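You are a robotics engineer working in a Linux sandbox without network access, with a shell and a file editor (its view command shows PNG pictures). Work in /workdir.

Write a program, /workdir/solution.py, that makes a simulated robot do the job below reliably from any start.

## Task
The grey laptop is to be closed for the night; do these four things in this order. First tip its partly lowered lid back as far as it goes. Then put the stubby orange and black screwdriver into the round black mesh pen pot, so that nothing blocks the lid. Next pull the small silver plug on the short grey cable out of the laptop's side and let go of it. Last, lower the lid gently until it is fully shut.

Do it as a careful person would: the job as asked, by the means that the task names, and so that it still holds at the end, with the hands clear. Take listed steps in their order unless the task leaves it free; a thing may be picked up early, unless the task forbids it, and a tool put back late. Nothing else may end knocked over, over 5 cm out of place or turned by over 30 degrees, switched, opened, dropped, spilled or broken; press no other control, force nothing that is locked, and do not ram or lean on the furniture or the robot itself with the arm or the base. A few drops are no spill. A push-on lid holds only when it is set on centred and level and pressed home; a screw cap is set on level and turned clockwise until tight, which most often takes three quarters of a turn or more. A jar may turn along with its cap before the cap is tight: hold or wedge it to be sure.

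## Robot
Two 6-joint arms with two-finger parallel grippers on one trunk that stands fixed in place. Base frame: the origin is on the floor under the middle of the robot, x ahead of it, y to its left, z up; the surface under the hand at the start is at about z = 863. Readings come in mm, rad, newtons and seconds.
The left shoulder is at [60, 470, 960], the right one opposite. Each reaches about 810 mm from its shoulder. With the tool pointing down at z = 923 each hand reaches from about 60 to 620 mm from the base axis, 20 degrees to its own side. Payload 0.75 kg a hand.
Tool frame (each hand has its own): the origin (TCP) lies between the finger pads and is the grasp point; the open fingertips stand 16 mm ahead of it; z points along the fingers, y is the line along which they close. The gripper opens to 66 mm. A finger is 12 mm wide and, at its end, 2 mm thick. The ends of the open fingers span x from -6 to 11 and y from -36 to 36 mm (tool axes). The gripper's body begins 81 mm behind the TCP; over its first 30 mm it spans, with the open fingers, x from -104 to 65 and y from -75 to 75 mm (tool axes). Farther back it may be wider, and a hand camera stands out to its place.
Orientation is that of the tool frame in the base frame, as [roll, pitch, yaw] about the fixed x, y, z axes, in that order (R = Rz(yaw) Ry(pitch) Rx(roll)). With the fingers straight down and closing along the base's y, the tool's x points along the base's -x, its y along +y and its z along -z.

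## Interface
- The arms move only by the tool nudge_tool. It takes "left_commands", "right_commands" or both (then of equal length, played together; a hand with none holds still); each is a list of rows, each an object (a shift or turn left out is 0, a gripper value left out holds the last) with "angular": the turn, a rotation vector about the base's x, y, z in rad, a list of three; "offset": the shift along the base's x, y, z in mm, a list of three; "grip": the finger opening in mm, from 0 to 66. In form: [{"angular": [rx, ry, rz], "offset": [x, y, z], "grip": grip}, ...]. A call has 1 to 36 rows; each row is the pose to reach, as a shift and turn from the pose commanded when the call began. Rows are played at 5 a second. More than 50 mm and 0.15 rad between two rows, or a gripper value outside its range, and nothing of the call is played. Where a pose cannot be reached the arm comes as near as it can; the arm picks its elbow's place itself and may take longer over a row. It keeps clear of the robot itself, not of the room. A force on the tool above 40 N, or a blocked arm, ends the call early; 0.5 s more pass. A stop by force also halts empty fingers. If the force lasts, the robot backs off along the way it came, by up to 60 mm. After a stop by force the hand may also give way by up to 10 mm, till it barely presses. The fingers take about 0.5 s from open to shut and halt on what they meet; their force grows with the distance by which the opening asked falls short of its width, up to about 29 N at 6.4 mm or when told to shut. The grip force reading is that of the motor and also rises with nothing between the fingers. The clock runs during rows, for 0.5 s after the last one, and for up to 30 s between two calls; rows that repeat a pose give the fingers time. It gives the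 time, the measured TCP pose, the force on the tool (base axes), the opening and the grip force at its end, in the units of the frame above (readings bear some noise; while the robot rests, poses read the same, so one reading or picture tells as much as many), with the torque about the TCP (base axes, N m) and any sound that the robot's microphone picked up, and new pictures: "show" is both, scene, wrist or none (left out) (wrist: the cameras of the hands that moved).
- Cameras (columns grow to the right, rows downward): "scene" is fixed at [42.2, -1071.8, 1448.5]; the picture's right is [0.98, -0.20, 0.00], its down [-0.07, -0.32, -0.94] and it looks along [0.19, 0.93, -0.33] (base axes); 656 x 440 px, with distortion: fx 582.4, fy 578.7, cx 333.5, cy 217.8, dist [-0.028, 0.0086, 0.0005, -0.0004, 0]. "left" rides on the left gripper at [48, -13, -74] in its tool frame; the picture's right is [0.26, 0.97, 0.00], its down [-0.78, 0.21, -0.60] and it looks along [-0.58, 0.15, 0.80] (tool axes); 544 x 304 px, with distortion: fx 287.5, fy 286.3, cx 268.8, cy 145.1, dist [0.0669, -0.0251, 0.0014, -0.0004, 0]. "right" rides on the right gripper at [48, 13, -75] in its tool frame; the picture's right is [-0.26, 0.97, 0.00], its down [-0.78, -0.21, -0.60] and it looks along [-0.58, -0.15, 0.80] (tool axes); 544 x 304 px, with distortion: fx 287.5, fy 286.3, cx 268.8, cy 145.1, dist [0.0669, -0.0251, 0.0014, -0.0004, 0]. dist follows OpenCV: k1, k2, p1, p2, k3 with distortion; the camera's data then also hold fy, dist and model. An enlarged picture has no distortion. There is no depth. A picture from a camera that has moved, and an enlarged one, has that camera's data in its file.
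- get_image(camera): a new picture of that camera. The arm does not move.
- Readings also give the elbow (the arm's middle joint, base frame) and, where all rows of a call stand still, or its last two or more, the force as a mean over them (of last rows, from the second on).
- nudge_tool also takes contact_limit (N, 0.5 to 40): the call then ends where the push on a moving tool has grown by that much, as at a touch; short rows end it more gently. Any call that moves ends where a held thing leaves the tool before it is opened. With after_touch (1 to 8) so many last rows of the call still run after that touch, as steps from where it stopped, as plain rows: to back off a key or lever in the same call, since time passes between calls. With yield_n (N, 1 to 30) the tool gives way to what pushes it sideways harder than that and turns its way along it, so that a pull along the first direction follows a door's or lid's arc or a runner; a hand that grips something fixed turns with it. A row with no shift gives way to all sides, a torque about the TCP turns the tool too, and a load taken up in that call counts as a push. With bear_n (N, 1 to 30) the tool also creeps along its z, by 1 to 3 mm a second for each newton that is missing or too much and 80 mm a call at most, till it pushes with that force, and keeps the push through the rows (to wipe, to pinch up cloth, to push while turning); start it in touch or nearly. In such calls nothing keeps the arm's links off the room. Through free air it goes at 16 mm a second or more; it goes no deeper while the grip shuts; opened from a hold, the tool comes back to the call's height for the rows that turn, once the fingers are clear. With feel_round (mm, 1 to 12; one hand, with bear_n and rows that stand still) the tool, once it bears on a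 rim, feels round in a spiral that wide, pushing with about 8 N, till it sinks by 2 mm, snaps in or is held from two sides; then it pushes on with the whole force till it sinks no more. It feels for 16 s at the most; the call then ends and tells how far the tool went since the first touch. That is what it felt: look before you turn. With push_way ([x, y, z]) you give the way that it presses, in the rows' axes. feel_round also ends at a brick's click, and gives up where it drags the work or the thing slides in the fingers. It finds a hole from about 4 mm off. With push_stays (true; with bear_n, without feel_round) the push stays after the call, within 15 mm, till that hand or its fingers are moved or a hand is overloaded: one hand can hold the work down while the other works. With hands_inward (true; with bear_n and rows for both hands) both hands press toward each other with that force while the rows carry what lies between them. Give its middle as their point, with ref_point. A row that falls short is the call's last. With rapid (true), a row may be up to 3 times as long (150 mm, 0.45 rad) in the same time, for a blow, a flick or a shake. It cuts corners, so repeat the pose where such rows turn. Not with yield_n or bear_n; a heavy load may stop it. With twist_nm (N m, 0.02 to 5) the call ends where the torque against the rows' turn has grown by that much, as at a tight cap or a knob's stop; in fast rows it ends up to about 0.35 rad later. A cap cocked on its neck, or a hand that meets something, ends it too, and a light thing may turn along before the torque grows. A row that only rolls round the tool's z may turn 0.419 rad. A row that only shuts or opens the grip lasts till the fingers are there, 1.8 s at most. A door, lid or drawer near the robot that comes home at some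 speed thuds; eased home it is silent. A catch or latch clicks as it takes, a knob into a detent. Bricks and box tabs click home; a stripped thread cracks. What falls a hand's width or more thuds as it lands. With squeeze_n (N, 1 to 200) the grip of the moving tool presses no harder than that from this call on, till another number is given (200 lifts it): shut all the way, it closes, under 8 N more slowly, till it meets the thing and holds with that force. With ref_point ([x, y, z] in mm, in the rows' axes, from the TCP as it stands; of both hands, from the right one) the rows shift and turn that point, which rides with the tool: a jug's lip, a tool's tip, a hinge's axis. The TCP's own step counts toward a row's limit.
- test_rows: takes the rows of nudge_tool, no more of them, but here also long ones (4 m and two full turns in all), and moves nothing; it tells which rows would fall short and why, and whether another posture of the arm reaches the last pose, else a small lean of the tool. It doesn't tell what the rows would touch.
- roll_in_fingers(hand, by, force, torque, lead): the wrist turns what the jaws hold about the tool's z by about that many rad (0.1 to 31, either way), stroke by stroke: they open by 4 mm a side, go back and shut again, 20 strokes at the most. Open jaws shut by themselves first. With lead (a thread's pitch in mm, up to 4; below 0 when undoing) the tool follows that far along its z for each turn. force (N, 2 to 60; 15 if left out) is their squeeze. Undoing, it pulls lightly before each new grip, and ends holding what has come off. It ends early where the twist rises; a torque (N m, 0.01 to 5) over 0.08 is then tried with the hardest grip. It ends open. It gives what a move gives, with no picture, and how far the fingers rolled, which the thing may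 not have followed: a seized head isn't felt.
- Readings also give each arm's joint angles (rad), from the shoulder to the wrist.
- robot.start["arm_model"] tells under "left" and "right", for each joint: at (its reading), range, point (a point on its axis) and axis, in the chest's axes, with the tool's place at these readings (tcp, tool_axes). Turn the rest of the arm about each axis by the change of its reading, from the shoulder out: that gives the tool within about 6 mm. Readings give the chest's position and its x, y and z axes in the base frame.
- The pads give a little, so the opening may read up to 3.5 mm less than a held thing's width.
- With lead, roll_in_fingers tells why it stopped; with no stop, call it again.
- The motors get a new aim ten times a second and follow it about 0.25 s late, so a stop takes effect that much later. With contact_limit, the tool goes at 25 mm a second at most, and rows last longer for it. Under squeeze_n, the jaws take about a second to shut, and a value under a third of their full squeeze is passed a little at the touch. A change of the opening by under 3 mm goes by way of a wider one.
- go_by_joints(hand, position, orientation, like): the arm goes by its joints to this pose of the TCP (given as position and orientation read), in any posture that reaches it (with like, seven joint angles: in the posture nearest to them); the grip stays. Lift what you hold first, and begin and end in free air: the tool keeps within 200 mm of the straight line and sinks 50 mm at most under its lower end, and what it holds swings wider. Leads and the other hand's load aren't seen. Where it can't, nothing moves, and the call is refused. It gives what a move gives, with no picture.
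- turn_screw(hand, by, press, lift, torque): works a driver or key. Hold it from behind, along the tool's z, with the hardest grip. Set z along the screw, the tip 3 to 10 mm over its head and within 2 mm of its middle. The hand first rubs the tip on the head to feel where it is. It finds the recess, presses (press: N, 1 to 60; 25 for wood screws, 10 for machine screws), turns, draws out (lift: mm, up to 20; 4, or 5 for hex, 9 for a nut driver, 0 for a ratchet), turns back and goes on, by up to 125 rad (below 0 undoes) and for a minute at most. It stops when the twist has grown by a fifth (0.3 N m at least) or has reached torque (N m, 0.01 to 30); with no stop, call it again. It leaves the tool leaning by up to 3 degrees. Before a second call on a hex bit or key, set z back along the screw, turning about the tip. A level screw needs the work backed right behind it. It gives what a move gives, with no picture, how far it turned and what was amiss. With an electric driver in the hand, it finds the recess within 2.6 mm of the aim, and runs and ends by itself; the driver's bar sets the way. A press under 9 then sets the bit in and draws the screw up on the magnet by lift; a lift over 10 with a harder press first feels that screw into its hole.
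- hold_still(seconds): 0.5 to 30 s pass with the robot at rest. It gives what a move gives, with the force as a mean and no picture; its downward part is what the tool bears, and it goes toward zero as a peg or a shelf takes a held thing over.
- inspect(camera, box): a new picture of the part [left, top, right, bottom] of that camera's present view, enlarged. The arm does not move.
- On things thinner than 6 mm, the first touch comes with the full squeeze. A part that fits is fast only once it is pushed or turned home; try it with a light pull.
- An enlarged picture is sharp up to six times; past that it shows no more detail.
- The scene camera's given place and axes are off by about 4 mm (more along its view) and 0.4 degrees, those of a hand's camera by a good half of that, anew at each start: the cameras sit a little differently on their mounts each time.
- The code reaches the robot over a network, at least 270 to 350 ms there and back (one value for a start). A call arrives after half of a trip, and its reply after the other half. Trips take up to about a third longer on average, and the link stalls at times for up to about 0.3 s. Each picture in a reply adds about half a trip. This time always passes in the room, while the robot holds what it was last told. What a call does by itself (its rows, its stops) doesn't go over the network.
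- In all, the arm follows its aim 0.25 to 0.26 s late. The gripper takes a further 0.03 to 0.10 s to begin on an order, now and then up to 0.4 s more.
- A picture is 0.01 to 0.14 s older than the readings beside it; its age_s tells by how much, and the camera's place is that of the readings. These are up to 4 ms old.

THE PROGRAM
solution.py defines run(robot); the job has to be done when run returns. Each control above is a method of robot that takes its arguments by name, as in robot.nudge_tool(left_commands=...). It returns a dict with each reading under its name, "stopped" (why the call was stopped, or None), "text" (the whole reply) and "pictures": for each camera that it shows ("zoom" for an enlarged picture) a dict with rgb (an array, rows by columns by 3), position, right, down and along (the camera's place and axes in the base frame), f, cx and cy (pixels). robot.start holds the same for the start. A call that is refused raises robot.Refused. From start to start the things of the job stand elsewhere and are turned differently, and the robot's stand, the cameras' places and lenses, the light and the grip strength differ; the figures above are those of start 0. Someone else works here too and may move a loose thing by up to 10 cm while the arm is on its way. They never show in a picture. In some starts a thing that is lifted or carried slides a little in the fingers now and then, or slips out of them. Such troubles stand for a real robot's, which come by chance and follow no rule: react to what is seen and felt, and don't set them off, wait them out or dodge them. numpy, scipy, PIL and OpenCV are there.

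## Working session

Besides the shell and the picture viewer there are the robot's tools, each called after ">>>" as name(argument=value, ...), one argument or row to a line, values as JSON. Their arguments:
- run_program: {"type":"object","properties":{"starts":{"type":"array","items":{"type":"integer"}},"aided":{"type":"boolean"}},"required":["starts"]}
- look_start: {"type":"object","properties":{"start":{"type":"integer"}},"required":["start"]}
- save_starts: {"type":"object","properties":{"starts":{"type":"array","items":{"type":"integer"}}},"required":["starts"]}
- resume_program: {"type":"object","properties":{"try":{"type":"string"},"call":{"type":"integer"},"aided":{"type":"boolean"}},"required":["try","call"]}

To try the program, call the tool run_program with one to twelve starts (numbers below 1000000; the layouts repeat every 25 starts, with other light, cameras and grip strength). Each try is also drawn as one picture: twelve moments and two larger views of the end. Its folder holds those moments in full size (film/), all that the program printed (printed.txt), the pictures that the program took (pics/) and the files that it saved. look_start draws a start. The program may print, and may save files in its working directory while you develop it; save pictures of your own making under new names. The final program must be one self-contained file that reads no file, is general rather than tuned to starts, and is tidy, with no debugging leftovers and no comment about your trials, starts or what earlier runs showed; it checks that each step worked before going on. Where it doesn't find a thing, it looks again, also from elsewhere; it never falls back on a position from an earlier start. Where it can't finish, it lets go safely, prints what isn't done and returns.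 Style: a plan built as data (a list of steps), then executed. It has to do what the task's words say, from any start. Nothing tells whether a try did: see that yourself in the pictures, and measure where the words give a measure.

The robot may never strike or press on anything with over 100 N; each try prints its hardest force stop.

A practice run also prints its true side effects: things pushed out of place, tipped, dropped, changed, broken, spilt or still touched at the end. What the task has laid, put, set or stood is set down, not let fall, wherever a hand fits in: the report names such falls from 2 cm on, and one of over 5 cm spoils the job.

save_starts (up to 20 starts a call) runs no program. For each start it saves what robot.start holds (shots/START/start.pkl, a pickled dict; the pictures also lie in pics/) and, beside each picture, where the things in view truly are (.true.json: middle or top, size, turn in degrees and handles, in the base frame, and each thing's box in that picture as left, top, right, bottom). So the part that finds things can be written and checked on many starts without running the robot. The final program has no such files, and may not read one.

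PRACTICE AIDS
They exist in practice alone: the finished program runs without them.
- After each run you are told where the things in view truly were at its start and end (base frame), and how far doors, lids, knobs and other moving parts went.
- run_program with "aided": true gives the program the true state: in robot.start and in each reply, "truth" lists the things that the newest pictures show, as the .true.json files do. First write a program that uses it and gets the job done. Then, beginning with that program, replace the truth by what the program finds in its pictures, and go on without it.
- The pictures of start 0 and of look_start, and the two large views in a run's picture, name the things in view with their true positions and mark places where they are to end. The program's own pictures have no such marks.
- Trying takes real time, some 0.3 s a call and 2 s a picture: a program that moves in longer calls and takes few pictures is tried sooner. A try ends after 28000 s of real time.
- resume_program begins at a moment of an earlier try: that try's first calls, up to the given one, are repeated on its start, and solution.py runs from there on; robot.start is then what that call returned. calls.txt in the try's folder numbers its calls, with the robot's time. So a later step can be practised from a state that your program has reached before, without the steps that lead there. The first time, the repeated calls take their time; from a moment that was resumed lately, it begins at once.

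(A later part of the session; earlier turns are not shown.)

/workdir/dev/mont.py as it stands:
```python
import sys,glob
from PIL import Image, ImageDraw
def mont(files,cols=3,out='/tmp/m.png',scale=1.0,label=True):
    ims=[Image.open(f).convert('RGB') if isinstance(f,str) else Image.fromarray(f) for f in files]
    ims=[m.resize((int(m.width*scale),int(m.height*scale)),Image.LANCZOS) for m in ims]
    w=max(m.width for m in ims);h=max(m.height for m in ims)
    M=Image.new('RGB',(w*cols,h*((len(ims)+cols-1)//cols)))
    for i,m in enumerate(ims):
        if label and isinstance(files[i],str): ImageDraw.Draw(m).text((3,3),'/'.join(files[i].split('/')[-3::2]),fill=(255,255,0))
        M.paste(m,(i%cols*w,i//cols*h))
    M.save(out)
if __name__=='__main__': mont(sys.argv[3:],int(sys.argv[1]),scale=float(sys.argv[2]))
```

>>> run_program(
  starts=[500,501,502,503,504,505,506,507,508,509,510,511],
)

```text
start 500: the program ran to its end; ended at 306 s after 142 calls; force stops 0; side effects: none; picture: runs/034_start500/film.png
truly, at the start (base frame, mm): laptop lid middle [425.0, 53.0, 975.0], turned to 70.0 degrees (shut 0.0, open 130.0); stubby screwdriver middle [310.0, 4.0, 892.0], turned -136.0 degrees; pen pot top [275.0, -173.0, 867.0], turned -90.0 degrees; silver adapter plug middle [480.0, -103.0, 870.0], turned 23.0 degrees; ring mint middle [443.0, -454.0, 990.0], turned -90.0 degrees; cardboard shuttle plate middle [465.0, -485.0, 990.0], turned to -0.0 degrees (shut -60.0, open 110.0); yellow sensor jumper wire middle [383.0, -370.0, 954.0]; cardboard mint feeder middle [478.0, -506.0, 985.0], turned -90.0 degrees; orange sensor jumper wire middle [392.0, -373.0, 947.0]; violet sensor jumper wire middle [401.0, -365.0, 944.0];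 grey sensor jumper wire middle [409.0, -368.0, 943.0]; orange link wire middle [306.0, -342.0, 924.0]; teal link wire middle [341.0, -381.0, 909.0]; purple link wire middle [293.0, -336.0, 922.0]; tall yellow link wire middle [322.0, -329.0, 924.0]; long blue link wire middle [351.0, -335.0, 924.0]
truly, at the end (base frame, mm): laptop lid middle [360.0, 25.0, 880.0], turned to -0.0 degrees (shut 0.0, open 130.0); stubby screwdriver middle [280.0, -170.0, 906.0], turned 49.0 degrees; pen pot top [275.0, -173.0, 867.0], turned -90.0 degrees; silver adapter plug middle [493.0, -127.0, 867.0], turned 21.0 degrees; yellow sensor jumper wire middle [383.0, -370.0, 954.0]; ring mint middle [443.0, -454.0, 990.0], turned -90.0 degrees; orange sensor jumper wire middle [392.0, -373.0, 947.0]; orange link wire middle [306.0, -342.0, 924.0]; purple link wire middle [293.0, -336.0, 922.0]; tall yellow link wire middle [322.0, -329.0, 924.0]; violet sensor jumper wire middle [401.0, -365.0, 944.0]; rear white controller jumper wire middle [322.0, -292.0, 933.0]; grey sensor jumper wire middle [409.0, -368.0, 943.0]; long blue link wire middle [351.0, -335.0, 924.0]; teal link wire middle [341.0, -381.0, 909.0]; red supply jumper wire middle [326.0, -300.0, 926.0]
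truly, parts that move: laptop lid turns from 0 (shut) to 130 (open) degrees: 70 at the start, -0 to 130 on the way, -0 at the end; cardboard shuttle plate turns from -60 (shut) to 110 (open) degrees: -0 at the start, -0 to -0 on the way, -0 at the end; space key slides from 0 (shut) to 1 (open) mm: -0 at the start, -0 to -0 on the way, -0 at the end; menu key slides from 0 (shut) to 1 (open) mm: -0 at the start, -0 to -0 on the way, -0 at the end; v key slides from 0 (shut) to 1 (open) mm: -0 at the start, -0 to -0 on the way, -0 at the end; c key slides from 0 (shut) to 1 (open) mm: -0 at the start, -0 to -0 on the way, -0 at the end; left alt key slides from 0 (shut) to 1 (open) mm: -0 at the start, -0 to -0 on the way, -0 at the end; n key slides from 0 (shut) to 1 (open) mm: -0 at the start, -0 to -0 on the way, -0 at the end

start 501: the program ran to its end; ended at 245 s after 110 calls; force stops 0; side effects: none; picture: runs/034_start501/film.png
truly, at the start (base frame, mm): laptop lid middle [425.0, 53.0, 975.0], turned to 70.0 degrees (shut 0.0, open 130.0); stubby screwdriver middle [344.0, -21.0, 892.0], turned 128.0 degrees; pen pot top [275.0, -173.0, 867.0], turned -90.0 degrees; silver adapter plug middle [480.0, -103.0, 870.0], turned 23.0 degrees; ring mint middle [443.0, -454.0, 990.0], turned -90.0 degrees; cardboard shuttle plate middle [465.0, -485.0, 990.0], turned to -0.0 degrees (shut -60.0, open 110.0); yellow sensor jumper wire middle [383.0, -370.0, 954.0]; cardboard mint feeder middle [478.0, -506.0, 985.0], turned -90.0 degrees; orange sensor jumper wire middle [392.0, -373.0, 947.0]; violet sensor jumper wire middle [401.0, -365.0, 944.0]; grey sensor jumper wire middle [409.0, -368.0, 943.0]; orange link wire middle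 [306.0, -342.0, 924.0]; teal link wire middle [341.0, -381.0, 909.0]; tall yellow link wire middle [322.0, -329.0, 924.0]; long blue link wire middle [351.0, -335.0, 924.0]; teal servo jumper wire middle [337.0, -451.0, 882.0]
truly, at the end (base frame, mm): laptop lid middle [360.0, 25.0, 880.0], turned to -0.0 degrees (shut 0.0, open 130.0); stubby screwdriver middle [274.0, -167.0, 906.0], turned 101.0 degrees; pen pot top [275.0, -173.0, 867.0], turned -90.0 degrees; silver adapter plug middle [492.0, -127.0, 867.0], turned 22.0 degrees; yellow sensor jumper wire middle [383.0, -370.0, 954.0]; orange link wire middle [306.0, -342.0, 924.0]; orange sensor jumper wire middle [392.0, -373.0, 947.0]; purple link wire middle [293.0, -336.0, 922.0]; ring mint middle [443.0, -454.0, 990.0], turned -90.0 degrees; tall yellow link wire middle [322.0, -329.0, 924.0]; violet sensor jumper wire middle [401.0, -365.0, 944.0]; rear white controller jumper wire middle [322.0, -292.0, 933.0]; long blue link wire middle [351.0, -335.0, 924.0]; red supply jumper wire middle [326.0, -300.0, 926.0]; front blue controller jumper wire middle [332.0, -301.0, 927.0]; grey sensor jumper wire middle [409.0, -368.0, 943.0]
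truly, parts that move: laptop lid turns from 0 (shut) to 130 (open) degrees: 70 at the start, -0 to 130 on the way, -0 at the end; cardboard shuttle plate turns from -60 (shut) to 110 (open) degrees: -0 at the start, -0 to -0 on the way, -0 at the end; space key slides from 0 (shut) to 1 (open) mm: -0 at the start, -0 to -0 on the way, -0 at the end; menu key slides from 0 (shut) to 1 (open) mm: -0 at the start, -0 to -0 on the way, -0 at the end; b key slides from 0 (shut) to 1 (open) mm: -0 at the start, -0 to -0 on the way, -0 at the end; v key slides from 0 (shut) to 1 (open) mm: -0 at the start, -0 to -0 on the way, -0 at the end; n key slides from 0 (shut) to 1 (open) mm: -0 at the start, -0 to -0 on the way, -0 at the end; c key slides from 0 (shut) to 1 (open) mm: -0 at the start, -0 to -0 on the way, -0 at the end

start 502: the program ran to its end; ended at 278 s after 138 calls; force stops 0; side effects: none; picture: runs/034_start502/film.png
truly, at the start (base frame, mm): laptop lid middle [425.0, 103.0, 975.0], turned to 70.0 degrees (shut 0.0, open 130.0); stubby screwdriver middle [318.0, 59.0, 892.0], turned 49.0 degrees; pen pot top [275.0, -123.0, 867.0], turned -90.0 degrees; silver adapter plug middle [480.0, -53.0, 870.0], turned 23.0 degrees; ring mint middle [443.0, -404.0, 990.0], turned -90.0 degrees; cardboard shuttle plate middle [465.0, -435.0, 990.0], turned to -0.0 degrees (shut -60.0, open 110.0); cardboard mint feeder middle [478.0, -456.0, 985.0], turned -90.0 degrees; yellow sensor jumper wire middle [383.0, -320.0, 954.0]; orange sensor jumper wire middle [392.0, -323.0, 947.0]; brown servo wire middle [369.0, -506.0, 896.0]; red servo wire middle [369.0, -509.0, 896.0]; yellow servo wire middle [370.0, -512.0, 895.0];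 violet sensor jumper wire middle [401.0, -315.0, 944.0]; grey sensor jumper wire middle [409.0, -318.0, 943.0]; teal link wire middle [341.0, -331.0, 909.0]; teal servo jumper wire middle [337.0, -401.0, 882.0]
truly, at the end (base frame, mm): laptop lid middle [360.0, 75.0, 880.0], turned to -0.0 degrees (shut 0.0, open 130.0); stubby screwdriver middle [274.0, -117.0, 904.0], turned 48.0 degrees; pen pot top [274.0, -123.0, 867.0], turned -91.0 degrees; silver adapter plug middle [493.0, -78.0, 867.0], turned 21.0 degrees; ring mint middle [443.0, -404.0, 990.0], turned -90.0 degrees; yellow sensor jumper wire middle [383.0, -320.0, 954.0]; orange sensor jumper wire middle [392.0, -323.0, 947.0]; cardboard shuttle plate middle [465.0, -435.0, 990.0], turned to -0.0 degrees (shut -60.0, open 110.0); orange link wire middle [306.0, -292.0, 924.0]; cardboard mint feeder middle [478.0, -456.0, 985.0], turned -90.0 degrees; purple link wire middle [293.0, -286.0, 922.0]; violet sensor jumper wire middle [401.0, -315.0, 944.0]; tall yellow link wire middle [322.0, -279.0, 924.0]; teal link wire middle [341.0, -331.0, 909.0]; grey sensor jumper wire middle [409.0, -318.0, 943.0]; long blue link wire middle [351.0, -285.0, 924.0]
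truly, parts that move: laptop lid turns from 0 (shut) to 130 (open) degrees: 70 at the start, -0 to 130 on the way, -0 at the end; cardboard shuttle plate turns from -60 (shut) to 110 (open) degrees: -0 at the start, -0 to -0 on the way, -0 at the end; space key slides from 0 (shut) to 1 (open) mm: -0 at the start, -0 to -0 on the way, -0 at the end; menu key slides from 0 (shut) to 1 (open) mm: -0 at the start, -0 to -0 on the way, -0 at the end; v key slides from 0 (shut) to 1 (open) mm: -0 at the start, -0 to -0 on the way, -0 at the end; b key slides from 0 (shut) to 1 (open) mm: -0 at the start, -0 to -0 on the way, -0 at the end; c key slides from 0 (shut) to 1 (open) mm: -0 at the start, -0 to -0 on the way, -0 at the end; n key slides from 0 (shut) to 1 (open) mm: -0 at the start, -0 to -0 on the way, -0 at the end

start 503: the program ran to its end; ended at 233 s after 111 calls; force stops 0; side effects: none; picture: runs/034_start503/film.png
truly, at the start (base frame, mm): laptop lid middle [425.0, 103.0, 975.0], turned to 70.0 degrees (shut 0.0, open 130.0); stubby screwdriver middle [292.0, 125.0, 892.0], turned 111.0 degrees; pen pot top [275.0, -123.0, 867.0], turned -90.0 degrees; silver adapter plug middle [480.0, -53.0, 870.0], turned 23.0 degrees; ring mint middle [443.0, -404.0, 990.0], turned -90.0 degrees; cardboard shuttle plate middle [465.0, -435.0, 990.0], turned to -0.0 degrees (shut -60.0, open 110.0); cardboard mint feeder middle [478.0, -456.0, 985.0], turned -90.0 degrees; yellow sensor jumper wire middle [383.0, -320.0, 954.0]; orange sensor jumper wire middle [392.0, -323.0, 947.0]; brown servo wire middle [369.0, -506.0, 896.0]; red servo wire middle [369.0, -509.0, 896.0]; yellow servo wire middle [370.0, -512.0, 895.0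]; violet sensor jumper wire middle [401.0, -315.0, 944.0]; grey sensor jumper wire middle [409.0, -318.0, 943.0]; teal link wire middle [341.0, -331.0, 909.0]; teal servo jumper wire middle [337.0, -401.0, 882.0]
truly, at the end (base frame, mm): laptop lid middle [360.0, 75.0, 880.0], turned to -0.0 degrees (shut 0.0, open 130.0); stubby screwdriver middle [279.0, -118.0, 906.0], turned 68.0 degrees; pen pot top [275.0, -123.0, 867.0], turned -90.0 degrees; silver adapter plug middle [493.0, -79.0, 867.0], turned 21.0 degrees; ring mint middle [443.0, -404.0, 990.0], turned -90.0 degrees; yellow sensor jumper wire middle [383.0, -320.0, 954.0]; cardboard shuttle plate middle [465.0, -435.0, 990.0], turned to -0.0 degrees (shut -60.0, open 110.0); orange sensor jumper wire middle [392.0, -323.0, 947.0]; cardboard mint feeder middle [478.0, -456.0, 985.0], turned -90.0 degrees; orange link wire middle [306.0, -292.0, 924.0]; violet sensor jumper wire middle [401.0, -315.0, 944.0]; purple link wire middle [293.0, -286.0, 922.0]; grey sensor jumper wire middle [409.0, -318.0, 943.0]; teal link wire middle [341.0, -331.0, 909.0]; tall yellow link wire middle [322.0, -279.0, 924.0]; long blue link wire middle [351.0, -285.0, 924.0]
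truly, parts that move: laptop lid turns from 0 (shut) to 130 (open) degrees: 70 at the start, -0 to 130 on the way, -0 at the end; cardboard shuttle plate turns from -60 (shut) to 110 (open) degrees: -0 at the start, -0 to -0 on the way, -0 at the end; space key slides from 0 (shut) to 1 (open) mm: -0 at the start, -0 to -0 on the way, -0 at the end; menu key slides from 0 (shut) to 1 (open) mm: -0 at the start, -0 to -0 on the way, -0 at the end; v key slides from 0 (shut) to 1 (open) mm: -0 at the start, -0 to -0 on the way, -0 at the end; b key slides from 0 (shut) to 1 (open) mm: -0 at the start, -0 to -0 on the way, -0 at the end; c key slides from 0 (shut) to 1 (open) mm: -0 at the start, -0 to -0 on the way, -0 at the end; left alt key slides from 0 (shut) to 1 (open) mm: -0 at the start, -0 to -0 on the way, -0 at the end

start 504: the program ran to its end; ended at 235 s after 109 calls; force stops 0; side effects: none; picture: runs/034_start504/film.png
truly, at the start (base frame, mm): laptop lid middle [425.0, 53.0, 975.0], turned to 70.0 degrees (shut 0.0, open 130.0); stubby screwdriver middle [275.0, 63.0, 892.0], turned 81.0 degrees; pen pot top [275.0, -173.0, 867.0], turned -90.0 degrees; silver adapter plug middle [480.0, -103.0, 870.0], turned 23.0 degrees; pen pot middle [275.0, -173.0, 912.0], turned -90.0 degrees; rear white controller jumper wire middle [322.0, -292.0, 933.0]; brown header bridge wire middle [270.0, -237.0, 899.0]; grey ground jumper wire middle [337.0, -286.0, 931.0]; fn key middle [300.0, 139.0, 876.0], slid to -0.0 (shut 0.0, open 1.0); left ctrl key middle [307.0, 122.0, 876.0], slid to -0.0 (shut 0.0, open 1.0); left alt key middle [315.0, 104.0, 876.0], slid to -0.0 (shut 0.0, open 1.0); left shift key middle [321.0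, 135.0, 876.0], slid to -0.0 (shut 0.0, open 1.0); front white controller jumper wire middle [321.0, -296.0, 925.0]; menu key middle [323.0, 84.0, 876.0], slid to -0.0 (shut 0.0, open 1.0); z key middle [333.0, 107.0, 876.0], slid to -0.0 (shut 0.0, open 1.0); red supply jumper wire middle [326.0, -300.0, 926.0]
truly, at the end (base frame, mm): laptop lid middle [360.0, 25.0, 880.0], turned to -0.0 degrees (shut 0.0, open 130.0); stubby screwdriver middle [278.0, -168.0, 906.0], turned 58.0 degrees; pen pot top [275.0, -173.0, 867.0], turned -90.0 degrees; silver adapter plug middle [492.0, -126.0, 867.0], turned 22.0 degrees; yellow sensor jumper wire middle [383.0, -370.0, 954.0]; ring mint middle [443.0, -455.0, 990.0], turned -90.0 degrees; orange sensor jumper wire middle [392.0, -373.0, 947.0]; orange link wire middle [305.0, -342.0, 924.0]; purple link wire middle [293.0, -336.0, 922.0]; tall yellow link wire middle [322.0, -329.0, 924.0]; violet sensor jumper wire middle [401.0, -365.0, 944.0]; grey sensor jumper wire middle [409.0, -368.0, 943.0]; long blue link wire middle [351.0, -335.0, 924.0]; rear white controller jumper wire middle [322.0, -292.0, 933.0]; teal link wire middle [341.0, -381.0, 909.0]; cardboard shuttle plate middle [465.0, -485.0, 990.0], turned to -0.0 degrees (shut -60.0, open 110.0)
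truly, parts that move: laptop lid turns from 0 (shut) to 130 (open) degrees: 70 at the start, -0 to 130 on the way, -0 at the end; fn key slides from 0 (shut) to 1 (open) mm: -0 at the start, -0 to -0 on the way, -0 at the end; left ctrl key slides from 0 (shut) to 1 (open) mm: -0 at the start, -0 to -0 on the way, -0 at the end; left alt key slides from 0 (shut) to 1 (open) mm: -0 at the start, -0 to -0 on the way, -0 at the end; left shift key slides from 0 (shut) to 1 (open) mm: -0 at the start, -0 to -0 on the way, -0 at the end; menu key slides from 0 (shut) to 1 (open) mm: -0 at the start, -0 to -0 on the way, -0 at the end; z key slides from 0 (shut) to 1 (open) mm: -0 at the start, -0 to -0 on the way, -0 at the end; caps key slides from 0 (shut) to 1 (open) mm: -0 at the start, -0 to -0 on the way, -0 at the end

start 505: the program ran to its end; ended at 242 s after 111 calls; force stops 0; side effects: none; picture: runs/034_start505/film.png
truly, at the start (base frame, mm): laptop lid middle [425.0, 53.0, 975.0], turned to 69.9 degrees (shut 0.0, open 130.0); stubby screwdriver middle [324.0, 64.0, 892.0], turned 131.0 degrees; pen pot top [275.0, -173.0, 867.0], turned -90.0 degrees; silver adapter plug middle [480.0, -103.0, 870.0], turned 23.0 degrees; ring mint middle [443.0, -454.0, 990.0], turned -90.0 degrees; cardboard shuttle plate middle [465.0, -485.0, 990.0], turned to -0.0 degrees (shut -60.0, open 110.0); yellow sensor jumper wire middle [383.0, -370.0, 954.0]; cardboard mint feeder middle [478.0, -506.0, 985.0], turned -90.0 degrees; orange sensor jumper wire middle [392.0, -373.0, 947.0]; violet sensor jumper wire middle [401.0, -365.0, 944.0]; grey sensor jumper wire middle [409.0, -368.0, 943.0]; orange link wire middle [306.0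, -342.0, 924.0]; teal link wire middle [341.0, -381.0, 909.0]; purple link wire middle [293.0, -336.0, 922.0]; tall yellow link wire middle [322.0, -329.0, 924.0]; long blue link wire middle [351.0, -335.0, 924.0]
truly, at the end (base frame, mm): laptop lid middle [359.0, 25.0, 880.0], turned to -0.0 degrees (shut 0.0, open 130.0); stubby screwdriver middle [276.0, -167.0, 906.0], turned 82.0 degrees; yellow sensor jumper wire middle [383.0, -370.0, 954.0]; orange link wire middle [306.0, -342.0, 924.0]; orange sensor jumper wire middle [392.0, -373.0, 947.0]; ring mint middle [443.0, -454.0, 990.0], turned -90.0 degrees; purple link wire middle [293.0, -336.0, 922.0]; tall yellow link wire middle [322.0, -329.0, 924.0]; violet sensor jumper wire middle [401.0, -365.0, 944.0]; rear white controller jumper wire middle [322.0, -292.0, 933.0]; long blue link wire middle [351.0, -335.0, 924.0]; grey sensor jumper wire middle [409.0, -368.0, 943.0]; red supply jumper wire middle [326.0, -300.0, 926.0]; front blue controller jumper wire middle [332.0, -301.0, 927.0]; teal link wire middle [341.0, -381.0, 909.0]; front white controller jumper wire middle [321.0, -296.0, 925.0]
truly, parts that move: laptop lid turns from 0 (shut) to 130 (open) degrees: 69.9 at the start, -0 to 130 on the way, -0 at the end; cardboard shuttle plate turns from -60 (shut) to 110 (open) degrees: -0 at the start, -0 to -0 on the way, -0 at the end; space key slides from 0 (shut) to 1 (open) mm: 0.9 at the start, -0 to 1 on the way, -0 at the end; menu key slides from 0 (shut) to 1 (open) mm: -0 at the start, -0 to -0 on the way, -0 at the end; b key slides from 0 (shut) to 1 (open) mm: -0 at the start, -0 to -0 on the way, -0 at the end; n key slides from 0 (shut) to 1 (open) mm: -0 at the start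, -0 to -0 on the way, -0 at the end; left alt key slides from 0 (shut) to 1 (open) mm: -0 at the start, -0 to -0 on the way, -0 at the end; right alt key slides from 0 (shut) to 1 (open) mm: -0 at the start, -0 to -0 on the way, -0 at the end

start 506: the program ran to its end; ended at 240 s after 114 calls; force stops 0; side effects: none; picture: runs/034_start506/film.png
truly, at the start (base frame, mm): laptop lid middle [425.0, 53.0, 975.0], turned to 70.0 degrees (shut 0.0, open 130.0); stubby screwdriver middle [270.0, 56.0, 892.0], turned 96.0 degrees; pen pot top [275.0, -173.0, 867.0], turned -90.0 degrees; silver adapter plug middle [480.0, -103.0, 870.0], turned 23.0 degrees; ring mint middle [443.0, -454.0, 990.0], turned -90.0 degrees; cardboard shuttle plate middle [465.0, -485.0, 990.0], turned to -0.0 degrees (shut -60.0, open 110.0); yellow sensor jumper wire middle [383.0, -370.0, 954.0]; cardboard mint feeder middle [478.0, -506.0, 985.0], turned -90.0 degrees; orange sensor jumper wire middle [392.0, -373.0, 947.0]; violet sensor jumper wire middle [401.0, -365.0, 944.0]; grey sensor jumper wire middle [409.0, -368.0, 943.0]; orange link wire middle [306.0, -342.0, 924.0]; teal link wire middle [341.0, -381.0, 909.0]; purple link wire middle [293.0, -336.0, 922.0]; tall yellow link wire middle [322.0, -329.0, 924.0]; long blue link wire middle [351.0, -335.0, 924.0]
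truly, at the end (base frame, mm): laptop lid middle [360.0, 25.0, 880.0], turned to -0.0 degrees (shut 0.0, open 130.0); stubby screwdriver middle [276.0, -167.0, 906.0], turned 78.0 degrees; pen pot top [275.0, -173.0, 867.0], turned -90.0 degrees; silver adapter plug middle [493.0, -127.0, 867.0], turned 21.0 degrees; yellow sensor jumper wire middle [383.0, -370.0, 954.0]; orange link wire middle [306.0, -342.0, 924.0]; orange sensor jumper wire middle [392.0, -373.0, 947.0]; ring mint middle [443.0, -454.0, 990.0], turned -90.0 degrees; purple link wire middle [293.0, -336.0, 922.0]; tall yellow link wire middle [322.0, -329.0, 924.0]; violet sensor jumper wire middle [401.0, -365.0, 944.0]; rear white controller jumper wire middle [322.0, -292.0, 933.0]; long blue link wire middle [351.0, -335.0, 924.0]; grey sensor jumper wire middle [409.0, -368.0, 943.0]; red supply jumper wire middle [326.0, -300.0, 926.0]; front blue controller jumper wire middle [332.0, -301.0, 927.0]
truly, parts that move: laptop lid turns from 0 (shut) to 130 (open) degrees: 70 at the start, -0 to 130 on the way, -0 at the end; cardboard shuttle plate turns from -60 (shut) to 110 (open) degrees: -0 at the start, -0 to -0 on the way, -0 at the end; space key slides from 0 (shut) to 1 (open) mm: -0 at the start, -0 to -0 on the way, -0 at the end; menu key slides from 0 (shut) to 1 (open) mm: -0 at the start, -0 to -0 on the way, -0 at the end; b key slides from 0 (shut) to 1 (open) mm: -0 at the start, -0 to -0 on the way, -0 at the end; v key slides from 0 (shut) to 1 (open) mm: -0 at the start, -0 to -0 on the way, -0 at the end; n key slides from 0 (shut) to 1 (open) mm: -0 at the start, -0 to -0 on the way, -0 at the end; c key slides from 0 (shut) to 1 (open) mm: -0 at the start, -0 to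 -0 on the way, -0 at the end

start 507: the program ran to its end; ended at 306 s after 139 calls; force stops 0; side effects: none; picture: runs/034_start507/film.png
truly, at the start (base frame, mm): laptop lid middle [425.0, 53.0, 975.0], turned to 70.0 degrees (shut 0.0, open 130.0); stubby screwdriver middle [302.0, 38.0, 892.0], turned 157.0 degrees; pen pot top [275.0, -173.0, 867.0], turned -90.0 degrees; silver adapter plug middle [480.0, -103.0, 870.0], turned 23.0 degrees; ring mint middle [443.0, -454.0, 990.0], turned -90.0 degrees; cardboard shuttle plate middle [465.0, -485.0, 990.0], turned to -0.0 degrees (shut -60.0, open 110.0); cardboard mint feeder middle [478.0, -506.0, 985.0], turned -90.0 degrees; yellow sensor jumper wire middle [383.0, -370.0, 954.0]; orange sensor jumper wire middle [392.0, -373.0, 947.0]; violet sensor jumper wire middle [401.0, -365.0, 944.0]; grey sensor jumper wire middle [409.0, -368.0, 943.0]; teal link wire middle [341.0, -381.0, 909.0]; orange link wire middle [306.0, -342.0, 924.0]; purple link wire middle [293.0, -336.0, 922.0]; tall yellow link wire middle [322.0, -329.0, 924.0]; long blue link wire middle [351.0, -335.0, 924.0]
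truly, at the end (base frame, mm): laptop lid middle [360.0, 26.0, 880.0], turned to -0.0 degrees (shut 0.0, open 130.0); stubby screwdriver middle [279.0, -168.0, 906.0], turned 59.0 degrees; pen pot top [275.0, -173.0, 867.0], turned -90.0 degrees; silver adapter plug middle [492.0, -127.0, 867.0], turned 22.0 degrees; yellow sensor jumper wire middle [383.0, -370.0, 954.0]; ring mint middle [443.0, -454.0, 990.0], turned -90.0 degrees; orange sensor jumper wire middle [392.0, -373.0, 947.0]; orange link wire middle [306.0, -342.0, 924.0]; purple link wire middle [293.0, -336.0, 922.0]; tall yellow link wire middle [322.0, -329.0, 924.0]; violet sensor jumper wire middle [401.0, -365.0, 944.0]; grey sensor jumper wire middle [409.0, -368.0, 943.0]; long blue link wire middle [351.0, -335.0, 924.0]; rear white controller jumper wire middle [322.0, -292.0, 933.0]; teal link wire middle [341.0, -381.0, 909.0]; front blue controller jumper wire middle [332.0, -301.0, 927.0]
truly, parts that move: laptop lid turns from 0 (shut) to 130 (open) degrees: 70 at the start, -0 to 130 on the way, -0 at the end; cardboard shuttle plate turns from -60 (shut) to 110 (open) degrees: -0 at the start, -0 to -0 on the way, -0 at the end; space key slides from 0 (shut) to 1 (open) mm: -0 at the start, -0 to -0 on the way, -0 at the end; menu key slides from 0 (shut) to 1 (open) mm: -0 at the start, -0 to -0 on the way, -0 at the end; b key slides from 0 (shut) to 1 (open) mm: -0 at the start, -0 to -0 on the way, -0 at the end; v key slides from 0 (shut) to 1 (open) mm: -0 at the start, -0 to -0 on the way, -0 at the end; n key slides from 0 (shut) to 1 (open) mm: -0 at the start, -0 to -0 on the way, -0 at the end; c key slides from 0 (shut) to 1 (open) mm: -0 at the start, -0 to -0 on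 the way, -0 at the end

start 508: the program ran to its end; ended at 252 s after 122 calls; force stops 0; side effects: none; picture: runs/034_start508/film.png
truly, at the start (base frame, mm): laptop lid middle [425.0, 3.0, 975.0], turned to 70.0 degrees (shut 0.0, open 130.0); stubby screwdriver middle [383.0, -37.0, 893.0], turned 29.0 degrees; pen pot top [275.0, -223.0, 867.0], turned -90.0 degrees; silver adapter plug middle [480.0, -153.0, 870.0], turned 23.0 degrees; pen pot middle [275.0, -223.0, 912.0], turned -90.0 degrees; brown header bridge wire middle [270.0, -287.0, 899.0]; right alt key middle [370.0, -75.0, 876.0], slid to -0.0 (shut 0.0, open 1.0); right ctrl key middle [379.0, -94.0, 876.0], slid to -0.0 (shut 0.0, open 1.0); rear white controller jumper wire middle [322.0, -342.0, 933.0]; left arrow key middle [386.0, -112.0, 876.0], slid to -0.0 (shut 0.0, open 1.0); grey ground jumper wire middle [337.0, -336.0, 931.0]; up arrow key middle [393.0, -129.0, 876.0], slid to -0.0 (shut 0.0, open 1.0); space key middle [347.0, -20.0, 876.0], slid to 0.0 (shut 0.0, open 1.0); comma key middle [385.0, -66.0, 876.0], slid to -0.0 (shut 0.0, open 1.0); period key middle [393.0, -83.0, 876.0], slid to -0.0 (shut 0.0, open 1.0); right arrow key middle [401.0, -147.0, 876.0], slid to -0.0 (shut 0.0, open 1.0)
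truly, at the end (base frame, mm): laptop lid middle [360.0, -25.0, 880.0], turned to -0.0 degrees (shut 0.0, open 130.0); stubby screwdriver middle [278.0, -218.0, 905.0], turned 66.0 degrees; pen pot top [275.0, -223.0, 867.0], turned -90.0 degrees; silver adapter plug middle [493.0, -178.0, 867.0], turned 21.0 degrees; yellow sensor jumper wire middle [383.0, -420.0, 954.0]; orange link wire middle [306.0, -392.0, 924.0]; purple link wire middle [293.0, -386.0, 922.0]; rear white controller jumper wire middle [322.0, -342.0, 933.0]; tall yellow link wire middle [322.0, -379.0, 924.0]; orange sensor jumper wire middle [392.0, -423.0, 947.0]; red supply jumper wire middle [326.0, -350.0, 926.0]; front blue controller jumper wire middle [332.0, -351.0, 927.0]; front white controller jumper wire middle [321.0, -346.0, 925.0]; grey ground jumper wire middle [337.0, -336.0, 931.0]; long blue link wire middle [351.0, -385.0, 924.0]; teal controller jumper wire middle [323.0, -356.0, 920.0]
truly, parts that move: laptop lid turns from 0 (shut) to 130 (open) degrees: 70 at the start, -0 to 130 on the way, -0 at the end; right alt key slides from 0 (shut) to 1 (open) mm: -0 at the start, -0 to -0 on the way, -0 at the end; right ctrl key slides from 0 (shut) to 1 (open) mm: -0 at the start, -0 to -0 on the way, -0 at the end; left arrow key slides from 0 (shut) to 1 (open) mm: -0 at the start, -0 to -0 on the way, -0 at the end; up arrow key slides from 0 (shut) to 1 (open) mm: -0 at the start, -0 to -0 on the way, -0 at the end; space key slides from 0 (shut) to 1 (open) mm: 0 at the start, 0 to 0 on the way, -0 at the end; comma key slides from 0 (shut) to 1 (open) mm: -0 at the start, -0 to -0 on the way, -0 at the end; period key slides from 0 (shut) to 1 (open) mm: -0 at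 the start, -0 to -0 on the way, -0 at the end

start 509: the program ran to its end; ended at 239 s after 110 calls; force stops 0; side effects: none; picture: runs/034_start509/film.png
truly, at the start (base frame, mm): laptop lid middle [425.0, 53.0, 975.0], turned to 70.0 degrees (shut 0.0, open 130.0); stubby screwdriver middle [303.0, 75.0, 892.0], turned 140.0 degrees; pen pot top [275.0, -173.0, 867.0], turned -90.0 degrees; ring mint middle [443.0, -454.0, 990.0], turned -90.0 degrees; cardboard shuttle plate middle [465.0, -485.0, 990.0], turned to -0.0 degrees (shut -60.0, open 110.0); yellow sensor jumper wire middle [383.0, -370.0, 954.0]; cardboard mint feeder middle [478.0, -506.0, 985.0], turned -90.0 degrees; orange sensor jumper wire middle [392.0, -373.0, 947.0]; violet sensor jumper wire middle [401.0, -365.0, 944.0]; grey sensor jumper wire middle [409.0, -368.0, 943.0]; orange link wire middle [306.0, -342.0, 924.0]; teal link wire middle [341.0, -381.0, 909.0]; purple link wire middle [293.0, -336.0, 922.0]; tall yellow link wire middle [322.0, -329.0, 924.0]; long blue link wire middle [351.0, -335.0, 924.0]; teal servo jumper wire middle [337.0, -451.0, 882.0]
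truly, at the end (base frame, mm): laptop lid middle [360.0, 25.0, 880.0], turned to -0.0 degrees (shut 0.0, open 130.0); stubby screwdriver middle [278.0, -168.0, 906.0], turned 68.0 degrees; pen pot top [276.0, -173.0, 867.0], turned -91.0 degrees; yellow sensor jumper wire middle [383.0, -370.0, 954.0]; ring mint middle [443.0, -454.0, 990.0], turned -90.0 degrees; orange sensor jumper wire middle [392.0, -373.0, 947.0]; orange link wire middle [306.0, -342.0, 924.0]; purple link wire middle [293.0, -336.0, 922.0]; tall yellow link wire middle [322.0, -329.0, 924.0]; violet sensor jumper wire middle [401.0, -365.0, 944.0]; rear white controller jumper wire middle [322.0, -292.0, 933.0]; long blue link wire middle [351.0, -335.0, 924.0]; grey sensor jumper wire middle [409.0, -368.0, 943.0]; red supply jumper wire middle [326.0, -300.0, 926.0]; front blue controller jumper wire middle [332.0, -301.0, 927.0]; teal link wire middle [341.0, -381.0, 909.0]
truly, parts that move: laptop lid turns from 0 (shut) to 130 (open) degrees: 70 at the start, -0 to 130 on the way, -0 at the end; cardboard shuttle plate turns from -60 (shut) to 110 (open) degrees: -0 at the start, -0 to -0 on the way, -0 at the end; space key slides from 0 (shut) to 1 (open) mm: -0 at the start, -0 to 0.1 on the way, -0 at the end; menu key slides from 0 (shut) to 1 (open) mm: -0 at the start, -0 to -0 on the way, -0 at the end; b key slides from 0 (shut) to 1 (open) mm: -0 at the start, -0 to -0 on the way, -0 at the end; c key slides from 0 (shut) to 1 (open) mm: -0 at the start, -0 to -0 on the way, -0 at the end; left alt key slides from 0 (shut) to 1 (open) mm: -0 at the start, -0 to -0 on the way, -0 at the end; n key slides from 0 (shut) to 1 (open) mm: -0 at the start, -0 to -0 on the way, -0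 at the end

start 510: the program ran to its end; ended at 288 s after 135 calls; force stops 0; side effects: none; picture: runs/034_start510/film.png
truly, at the start (base frame, mm): laptop lid middle [425.0, 103.0, 975.0], turned to 70.0 degrees (shut 0.0, open 130.0); stubby screwdriver middle [308.0, 31.0, 892.0], turned 26.0 degrees; pen pot top [275.0, -123.0, 867.0], turned -90.0 degrees; silver adapter plug middle [480.0, -53.0, 870.0], turned 23.0 degrees; ring mint middle [443.0, -404.0, 990.0], turned -90.0 degrees; cardboard shuttle plate middle [465.0, -435.0, 990.0], turned to -0.0 degrees (shut -60.0, open 110.0); cardboard mint feeder middle [478.0, -456.0, 985.0], turned -90.0 degrees; yellow sensor jumper wire middle [383.0, -320.0, 954.0]; orange sensor jumper wire middle [392.0, -323.0, 947.0]; brown servo wire middle [369.0, -506.0, 896.0]; red servo wire middle [369.0, -509.0, 896.0]; yellow servo wire middle [370.0, -512.0, 895.0]; violet sensor jumper wire middle [401.0, -315.0, 944.0]; grey sensor jumper wire middle [409.0, -318.0, 943.0]; teal link wire middle [341.0, -331.0, 909.0]; teal servo jumper wire middle [337.0, -401.0, 882.0]
truly, at the end (base frame, mm): laptop lid middle [360.0, 75.0, 880.0], turned to -0.0 degrees (shut 0.0, open 130.0); stubby screwdriver middle [282.0, -126.0, 906.0], turned 11.0 degrees; pen pot top [275.0, -123.0, 867.0], turned -90.0 degrees; silver adapter plug middle [492.0, -78.0, 867.0], turned 22.0 degrees; ring mint middle [443.0, -404.0, 990.0], turned -90.0 degrees; yellow sensor jumper wire middle [383.0, -320.0, 954.0]; cardboard shuttle plate middle [465.0, -435.0, 990.0], turned to -0.0 degrees (shut -60.0, open 110.0); orange sensor jumper wire middle [392.0, -323.0, 947.0]; cardboard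 mint feeder middle [478.0, -456.0, 985.0], turned -90.0 degrees; orange link wire middle [306.0, -292.0, 924.0]; violet sensor jumper wire middle [401.0, -315.0, 944.0]; purple link wire middle [293.0, -286.0, 922.0]; grey sensor jumper wire middle [409.0, -318.0, 943.0]; teal link wire middle [341.0, -331.0, 909.0]; tall yellow link wire middle [322.0, -279.0, 924.0]; long blue link wire middle [351.0, -285.0, 924.0]
truly, parts that move: laptop lid turns from 0 (shut) to 130 (open) degrees: 70 at the start, -0 to 130 on the way, -0 at the end; cardboard shuttle plate turns from -60 (shut) to 110 (open) degrees: -0 at the start, -0 to -0 on the way, -0 at the end; space key slides from 0 (shut) to 1 (open) mm: -0 at the start, -0 to -0 on the way, -0 at the end; menu key slides from 0 (shut) to 1 (open) mm: -0 at the start, -0 to -0 on the way, -0 at the end; b key slides from 0 (shut) to 1 (open) mm: -0 at the start, -0 to -0 on the way, -0 at the end; v key slides from 0 (shut) to 1 (open) mm: -0 at the start, -0 to -0 on the way, -0 at the end; n key slides from 0 (shut) to 1 (open) mm: -0 at the start, -0 to -0 on the way, -0 at the end; c key slides from 0 (shut) to 1 (open) mm: -0 at the start, -0 to -0 on the way, -0 at the end

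start 511: the program ran to its end; ended at 289 s after 134 calls; force stops 0; side effects: none; picture: runs/034_start511/film.png
truly, at the start (base frame, mm): laptop lid middle [475.0, 3.0, 975.0], turned to 70.0 degrees (shut 0.0, open 130.0); stubby screwdriver middle [380.0, -15.0, 892.0], turned -167.0 degrees; pen pot top [325.0, -223.0, 867.0], turned -90.0 degrees; silver adapter plug middle [530.0, -153.0, 870.0], turned 23.0 degrees; pen pot middle [325.0, -223.0, 912.0], turned -90.0 degrees; rear white controller jumper wire middle [372.0, -342.0, 933.0]; brown header bridge wire middle [320.0, -287.0, 899.0]; grey ground jumper wire middle [387.0, -336.0, 931.0]; front white controller jumper wire middle [371.0, -346.0, 925.0]; orange hook clip jumper wire middle [322.0, -316.0, 899.0]; red supply jumper wire middle [376.0, -350.0, 926.0]; front blue controller jumper wire middle [382.0, -351.0, 927.0]; orange signal jumper wire middle [388.0, -344.0, 922.0]; green controller jumper wire middle [395.0, -333.0, 919.0]; violet controller jumper wire middle [403.0, -324.0, 916.0]; teal controller jumper wire middle [373.0, -356.0, 920.0]
truly, at the end (base frame, mm): laptop lid middle [410.0, -25.0, 880.0], turned to -0.0 degrees (shut 0.0, open 130.0); stubby screwdriver middle [326.0, -217.0, 906.0], turned 84.0 degrees; pen pot top [325.0, -223.0, 867.0], turned -90.0 degrees; silver adapter plug middle [541.0, -178.0, 867.0], turned 22.0 degrees; purple link wire middle [343.0, -386.0, 922.0]; orange link wire middle [356.0, -392.0, 924.0]; rear white controller jumper wire middle [372.0, -342.0, 933.0]; tall yellow link wire middle [372.0, -379.0, 924.0]; yellow sensor jumper wire middle [433.0, -420.0, 954.0]; red supply jumper wire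 middle [376.0, -350.0, 926.0]; front white controller jumper wire middle [371.0, -346.0, 925.0]; front blue controller jumper wire middle [382.0, -351.0, 927.0]; grey ground jumper wire middle [387.0, -336.0, 931.0]; teal controller jumper wire middle [373.0, -356.0, 920.0]; long blue link wire middle [401.0, -385.0, 924.0]; lilac link wire middle [378.0, -361.0, 916.0]
truly, parts that move: laptop lid turns from 0 (shut) to 130 (open) degrees: 70 at the start, -0 to 130 on the way, -0 at the end; menu key slides from 0 (shut) to 1 (open) mm: -0 at the start, -0 to -0 on the way, -0 at the end; space key slides from 0 (shut) to 1 (open) mm: 0.1 at the start, 0 to 0.1 on the way, -0 at the end; left alt key slides from 0 (shut) to 1 (open) mm: -0 at the start, -0 to -0 on the way, -0 at the end; c key slides from 0 (shut) to 1 (open) mm: -0 at the start, -0 to -0 on the way, -0 at the end; x key slides from 0 (shut) to 1 (open) mm: -0 at the start, -0 to -0 on the way, -0 at the end; v key slides from 0 (shut) to 1 (open) mm: -0 at the start, -0 to -0 on the way, -0 at the end; left ctrl key slides from 0 (shut) to 1 (open) mm: -0 at the start, -0 to -0 on the way, -0 at the end
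```

```bash
cd /workdir; cmp solution.py /tmp/final1.py && echo same; wc solution.py; for s in 500 501 502 503 504 505 506 507 508 509 510 511; do d=runs/034_start$s; echo $s calls $(wc -l < $d/calls.txt) gbj $(grep -c go_by_joints $d/calls.txt) printed: $(wc -c < $d/printed.txt); done; ls runs/034_start505 runs/034_start505/pics | tail -30
```

```text
same
 1426  8035 65305 solution.py
500 calls 142 gbj 2 printed: 0
501 calls 110 gbj 2 printed: 0
502 calls 138 gbj 4 printed: 0
503 calls 111 gbj 2 printed: 0
504 calls 109 gbj 2 printed: 0
505 calls 111 gbj 2 printed: 0
506 calls 114 gbj 2 printed: 0
507 calls 139 gbj 2 printed: 0
508 calls 122 gbj 2 printed: 0
509 calls 110 gbj 2 printed: 0
510 calls 135 gbj 2 printed: 0
511 calls 134 gbj 2 printed: 0
063_right.json
063_right.png
065_right.json
065_right.png
068_right.json
068_right.png
072_right.json
072_right.png
078_right.json
078_right.png
089_right.json
089_right.png
091_right.json
091_right.png
098_right.json
098_right.png
101_right.json
101_right.png
106_right.json
106_right.png
108_right.json
108_right.png
119_right.json
119_right.png
122_left.json
122_left.png
125_left.json
125_left.png
138_left.json
138_left.png
```

```bash
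cd /workdir; python dev/mont.py 3 1 runs/034_start505/pics/{101,108,119}_right.png runs/034_start509/pics/$(ls runs/034_start509/pics | grep right.png | tail -4 | head -1) runs/034_start509/pics/$(ls runs/034_start509/pics | grep right.png | tail -2 | head -1) runs/034_start509/pics/$(ls runs/034_start509/pics | grep right.png | tail -1); ls runs/034_start505; cut -c1-160 runs/034_start502/calls.txt | sed -n 40,100p
```

```text
calls.txt
film
film.png
pics
printed.txt
solution.py
40 90.5 s nudge_tool
41 91.5 s nudge_tool
42 94.6 s nudge_tool
43 95.6 s nudge_tool
44 98.3 s nudge_tool
45 99.3 s nudge_tool
46 102.4 s nudge_tool
47 103.4 s nudge_tool
48 106.8 s nudge_tool
49 107.8 s nudge_tool
50 110.1 s nudge_tool
51 111.2 s nudge_tool
52 113.2 s nudge_tool
53 116.0 s nudge_tool
54 117.0 s nudge_tool
55 118.7 s nudge_tool
56 119.7 s nudge_tool
57 121.8 s nudge_tool
58 123.3 s nudge_tool
59 124.8 s nudge_tool
60 126.2 s nudge_tool
61 127.8 s nudge_tool
62 130.2 s nudge_tool
63 131.2 s go_by_joints
64 132.7 s nudge_tool
65 135.1 s nudge_tool
66 136.1 s nudge_tool
67 138.4 s nudge_tool
68 139.4 s nudge_tool
69 142.5 s nudge_tool
70 143.5 s nudge_tool
71 146.8 s nudge_tool
72 147.9 s nudge_tool
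73 150.8 s nudge_tool
74 152.0 s nudge_tool
75 154.0 s nudge_tool
76 156.8 s nudge_tool
77 157.8 s nudge_tool
78 159.5 s nudge_tool
79 160.5 s nudge_tool
80 162.6 s nudge_tool
81 164.2 s nudge_tool
82 165.6 s nudge_tool
83 167.1 s nudge_tool
84 168.7 s nudge_tool
85 172.9 s nudge_tool
86 174.9 s nudge_tool
87 175.9 s nudge_tool
88 177.7 s nudge_tool
89 178.7 s nudge_tool
90 180.9 s nudge_tool
91 182.8 s nudge_tool
92 185.1 s nudge_tool
93 186.5 s nudge_tool
94 188.3 s nudge_tool
95 189.3 s nudge_tool
96 192.9 s nudge_tool
97 193.9 s nudge_tool
98 195.6 s nudge_tool
99 197.0 s nudge_tool
100 198.6 s nudge_tool
```

View /tmp/m.png

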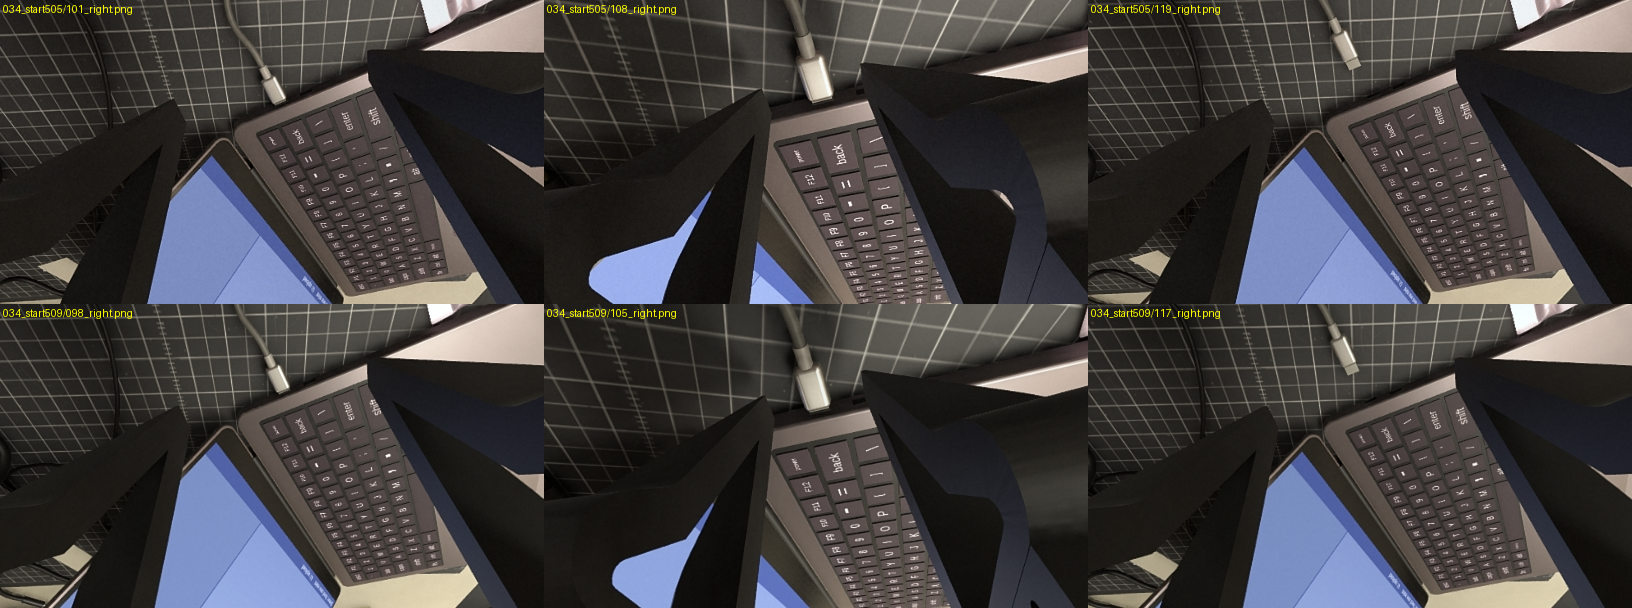

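```bash
cd /workdir; grep -n go_by_joints runs/034_start502/calls.txt runs/034_start501/calls.txt; ls runs/034_start502/pics | grep png | tr '\n' ' '
```

```text
runs/034_start502/calls.txt:2:2 1.4 s go_by_joints
runs/034_start502/calls.txt:4:4 6.4 s go_by_joints
runs/034_start502/calls.txt:63:63 131.2 s go_by_joints
runs/034_start502/calls.txt:121:121 232.6 s go_by_joints
runs/034_start501/calls.txt:2:2 1.5 s go_by_joints
runs/034_start501/calls.txt:4:4 6.7 s go_by_joints
000_left.png 000_right.png 000_scene.png 001_scene.png 008_scene.png 011_left.png 014_left.png 017_left.png 019_left.png 022_left.png 035_left.png 037_left.png 041_right.png 044_right.png 046_right.png 049_right.png 052_right.png 055_right.png 057_right.png 060_right.png 063_right.png 065_right.png 068_right.png 072_right.png 074_right.png 086_right.png 089_right.png 091_right.png 094_right.png 096_right.png 100_right.png 102_right.png 112_right.png 114_right.png 121_right.png 123_right.png 131_right.png 136_right.png 148_right.png 153_left.png 155_left.png 169_left.png 
```

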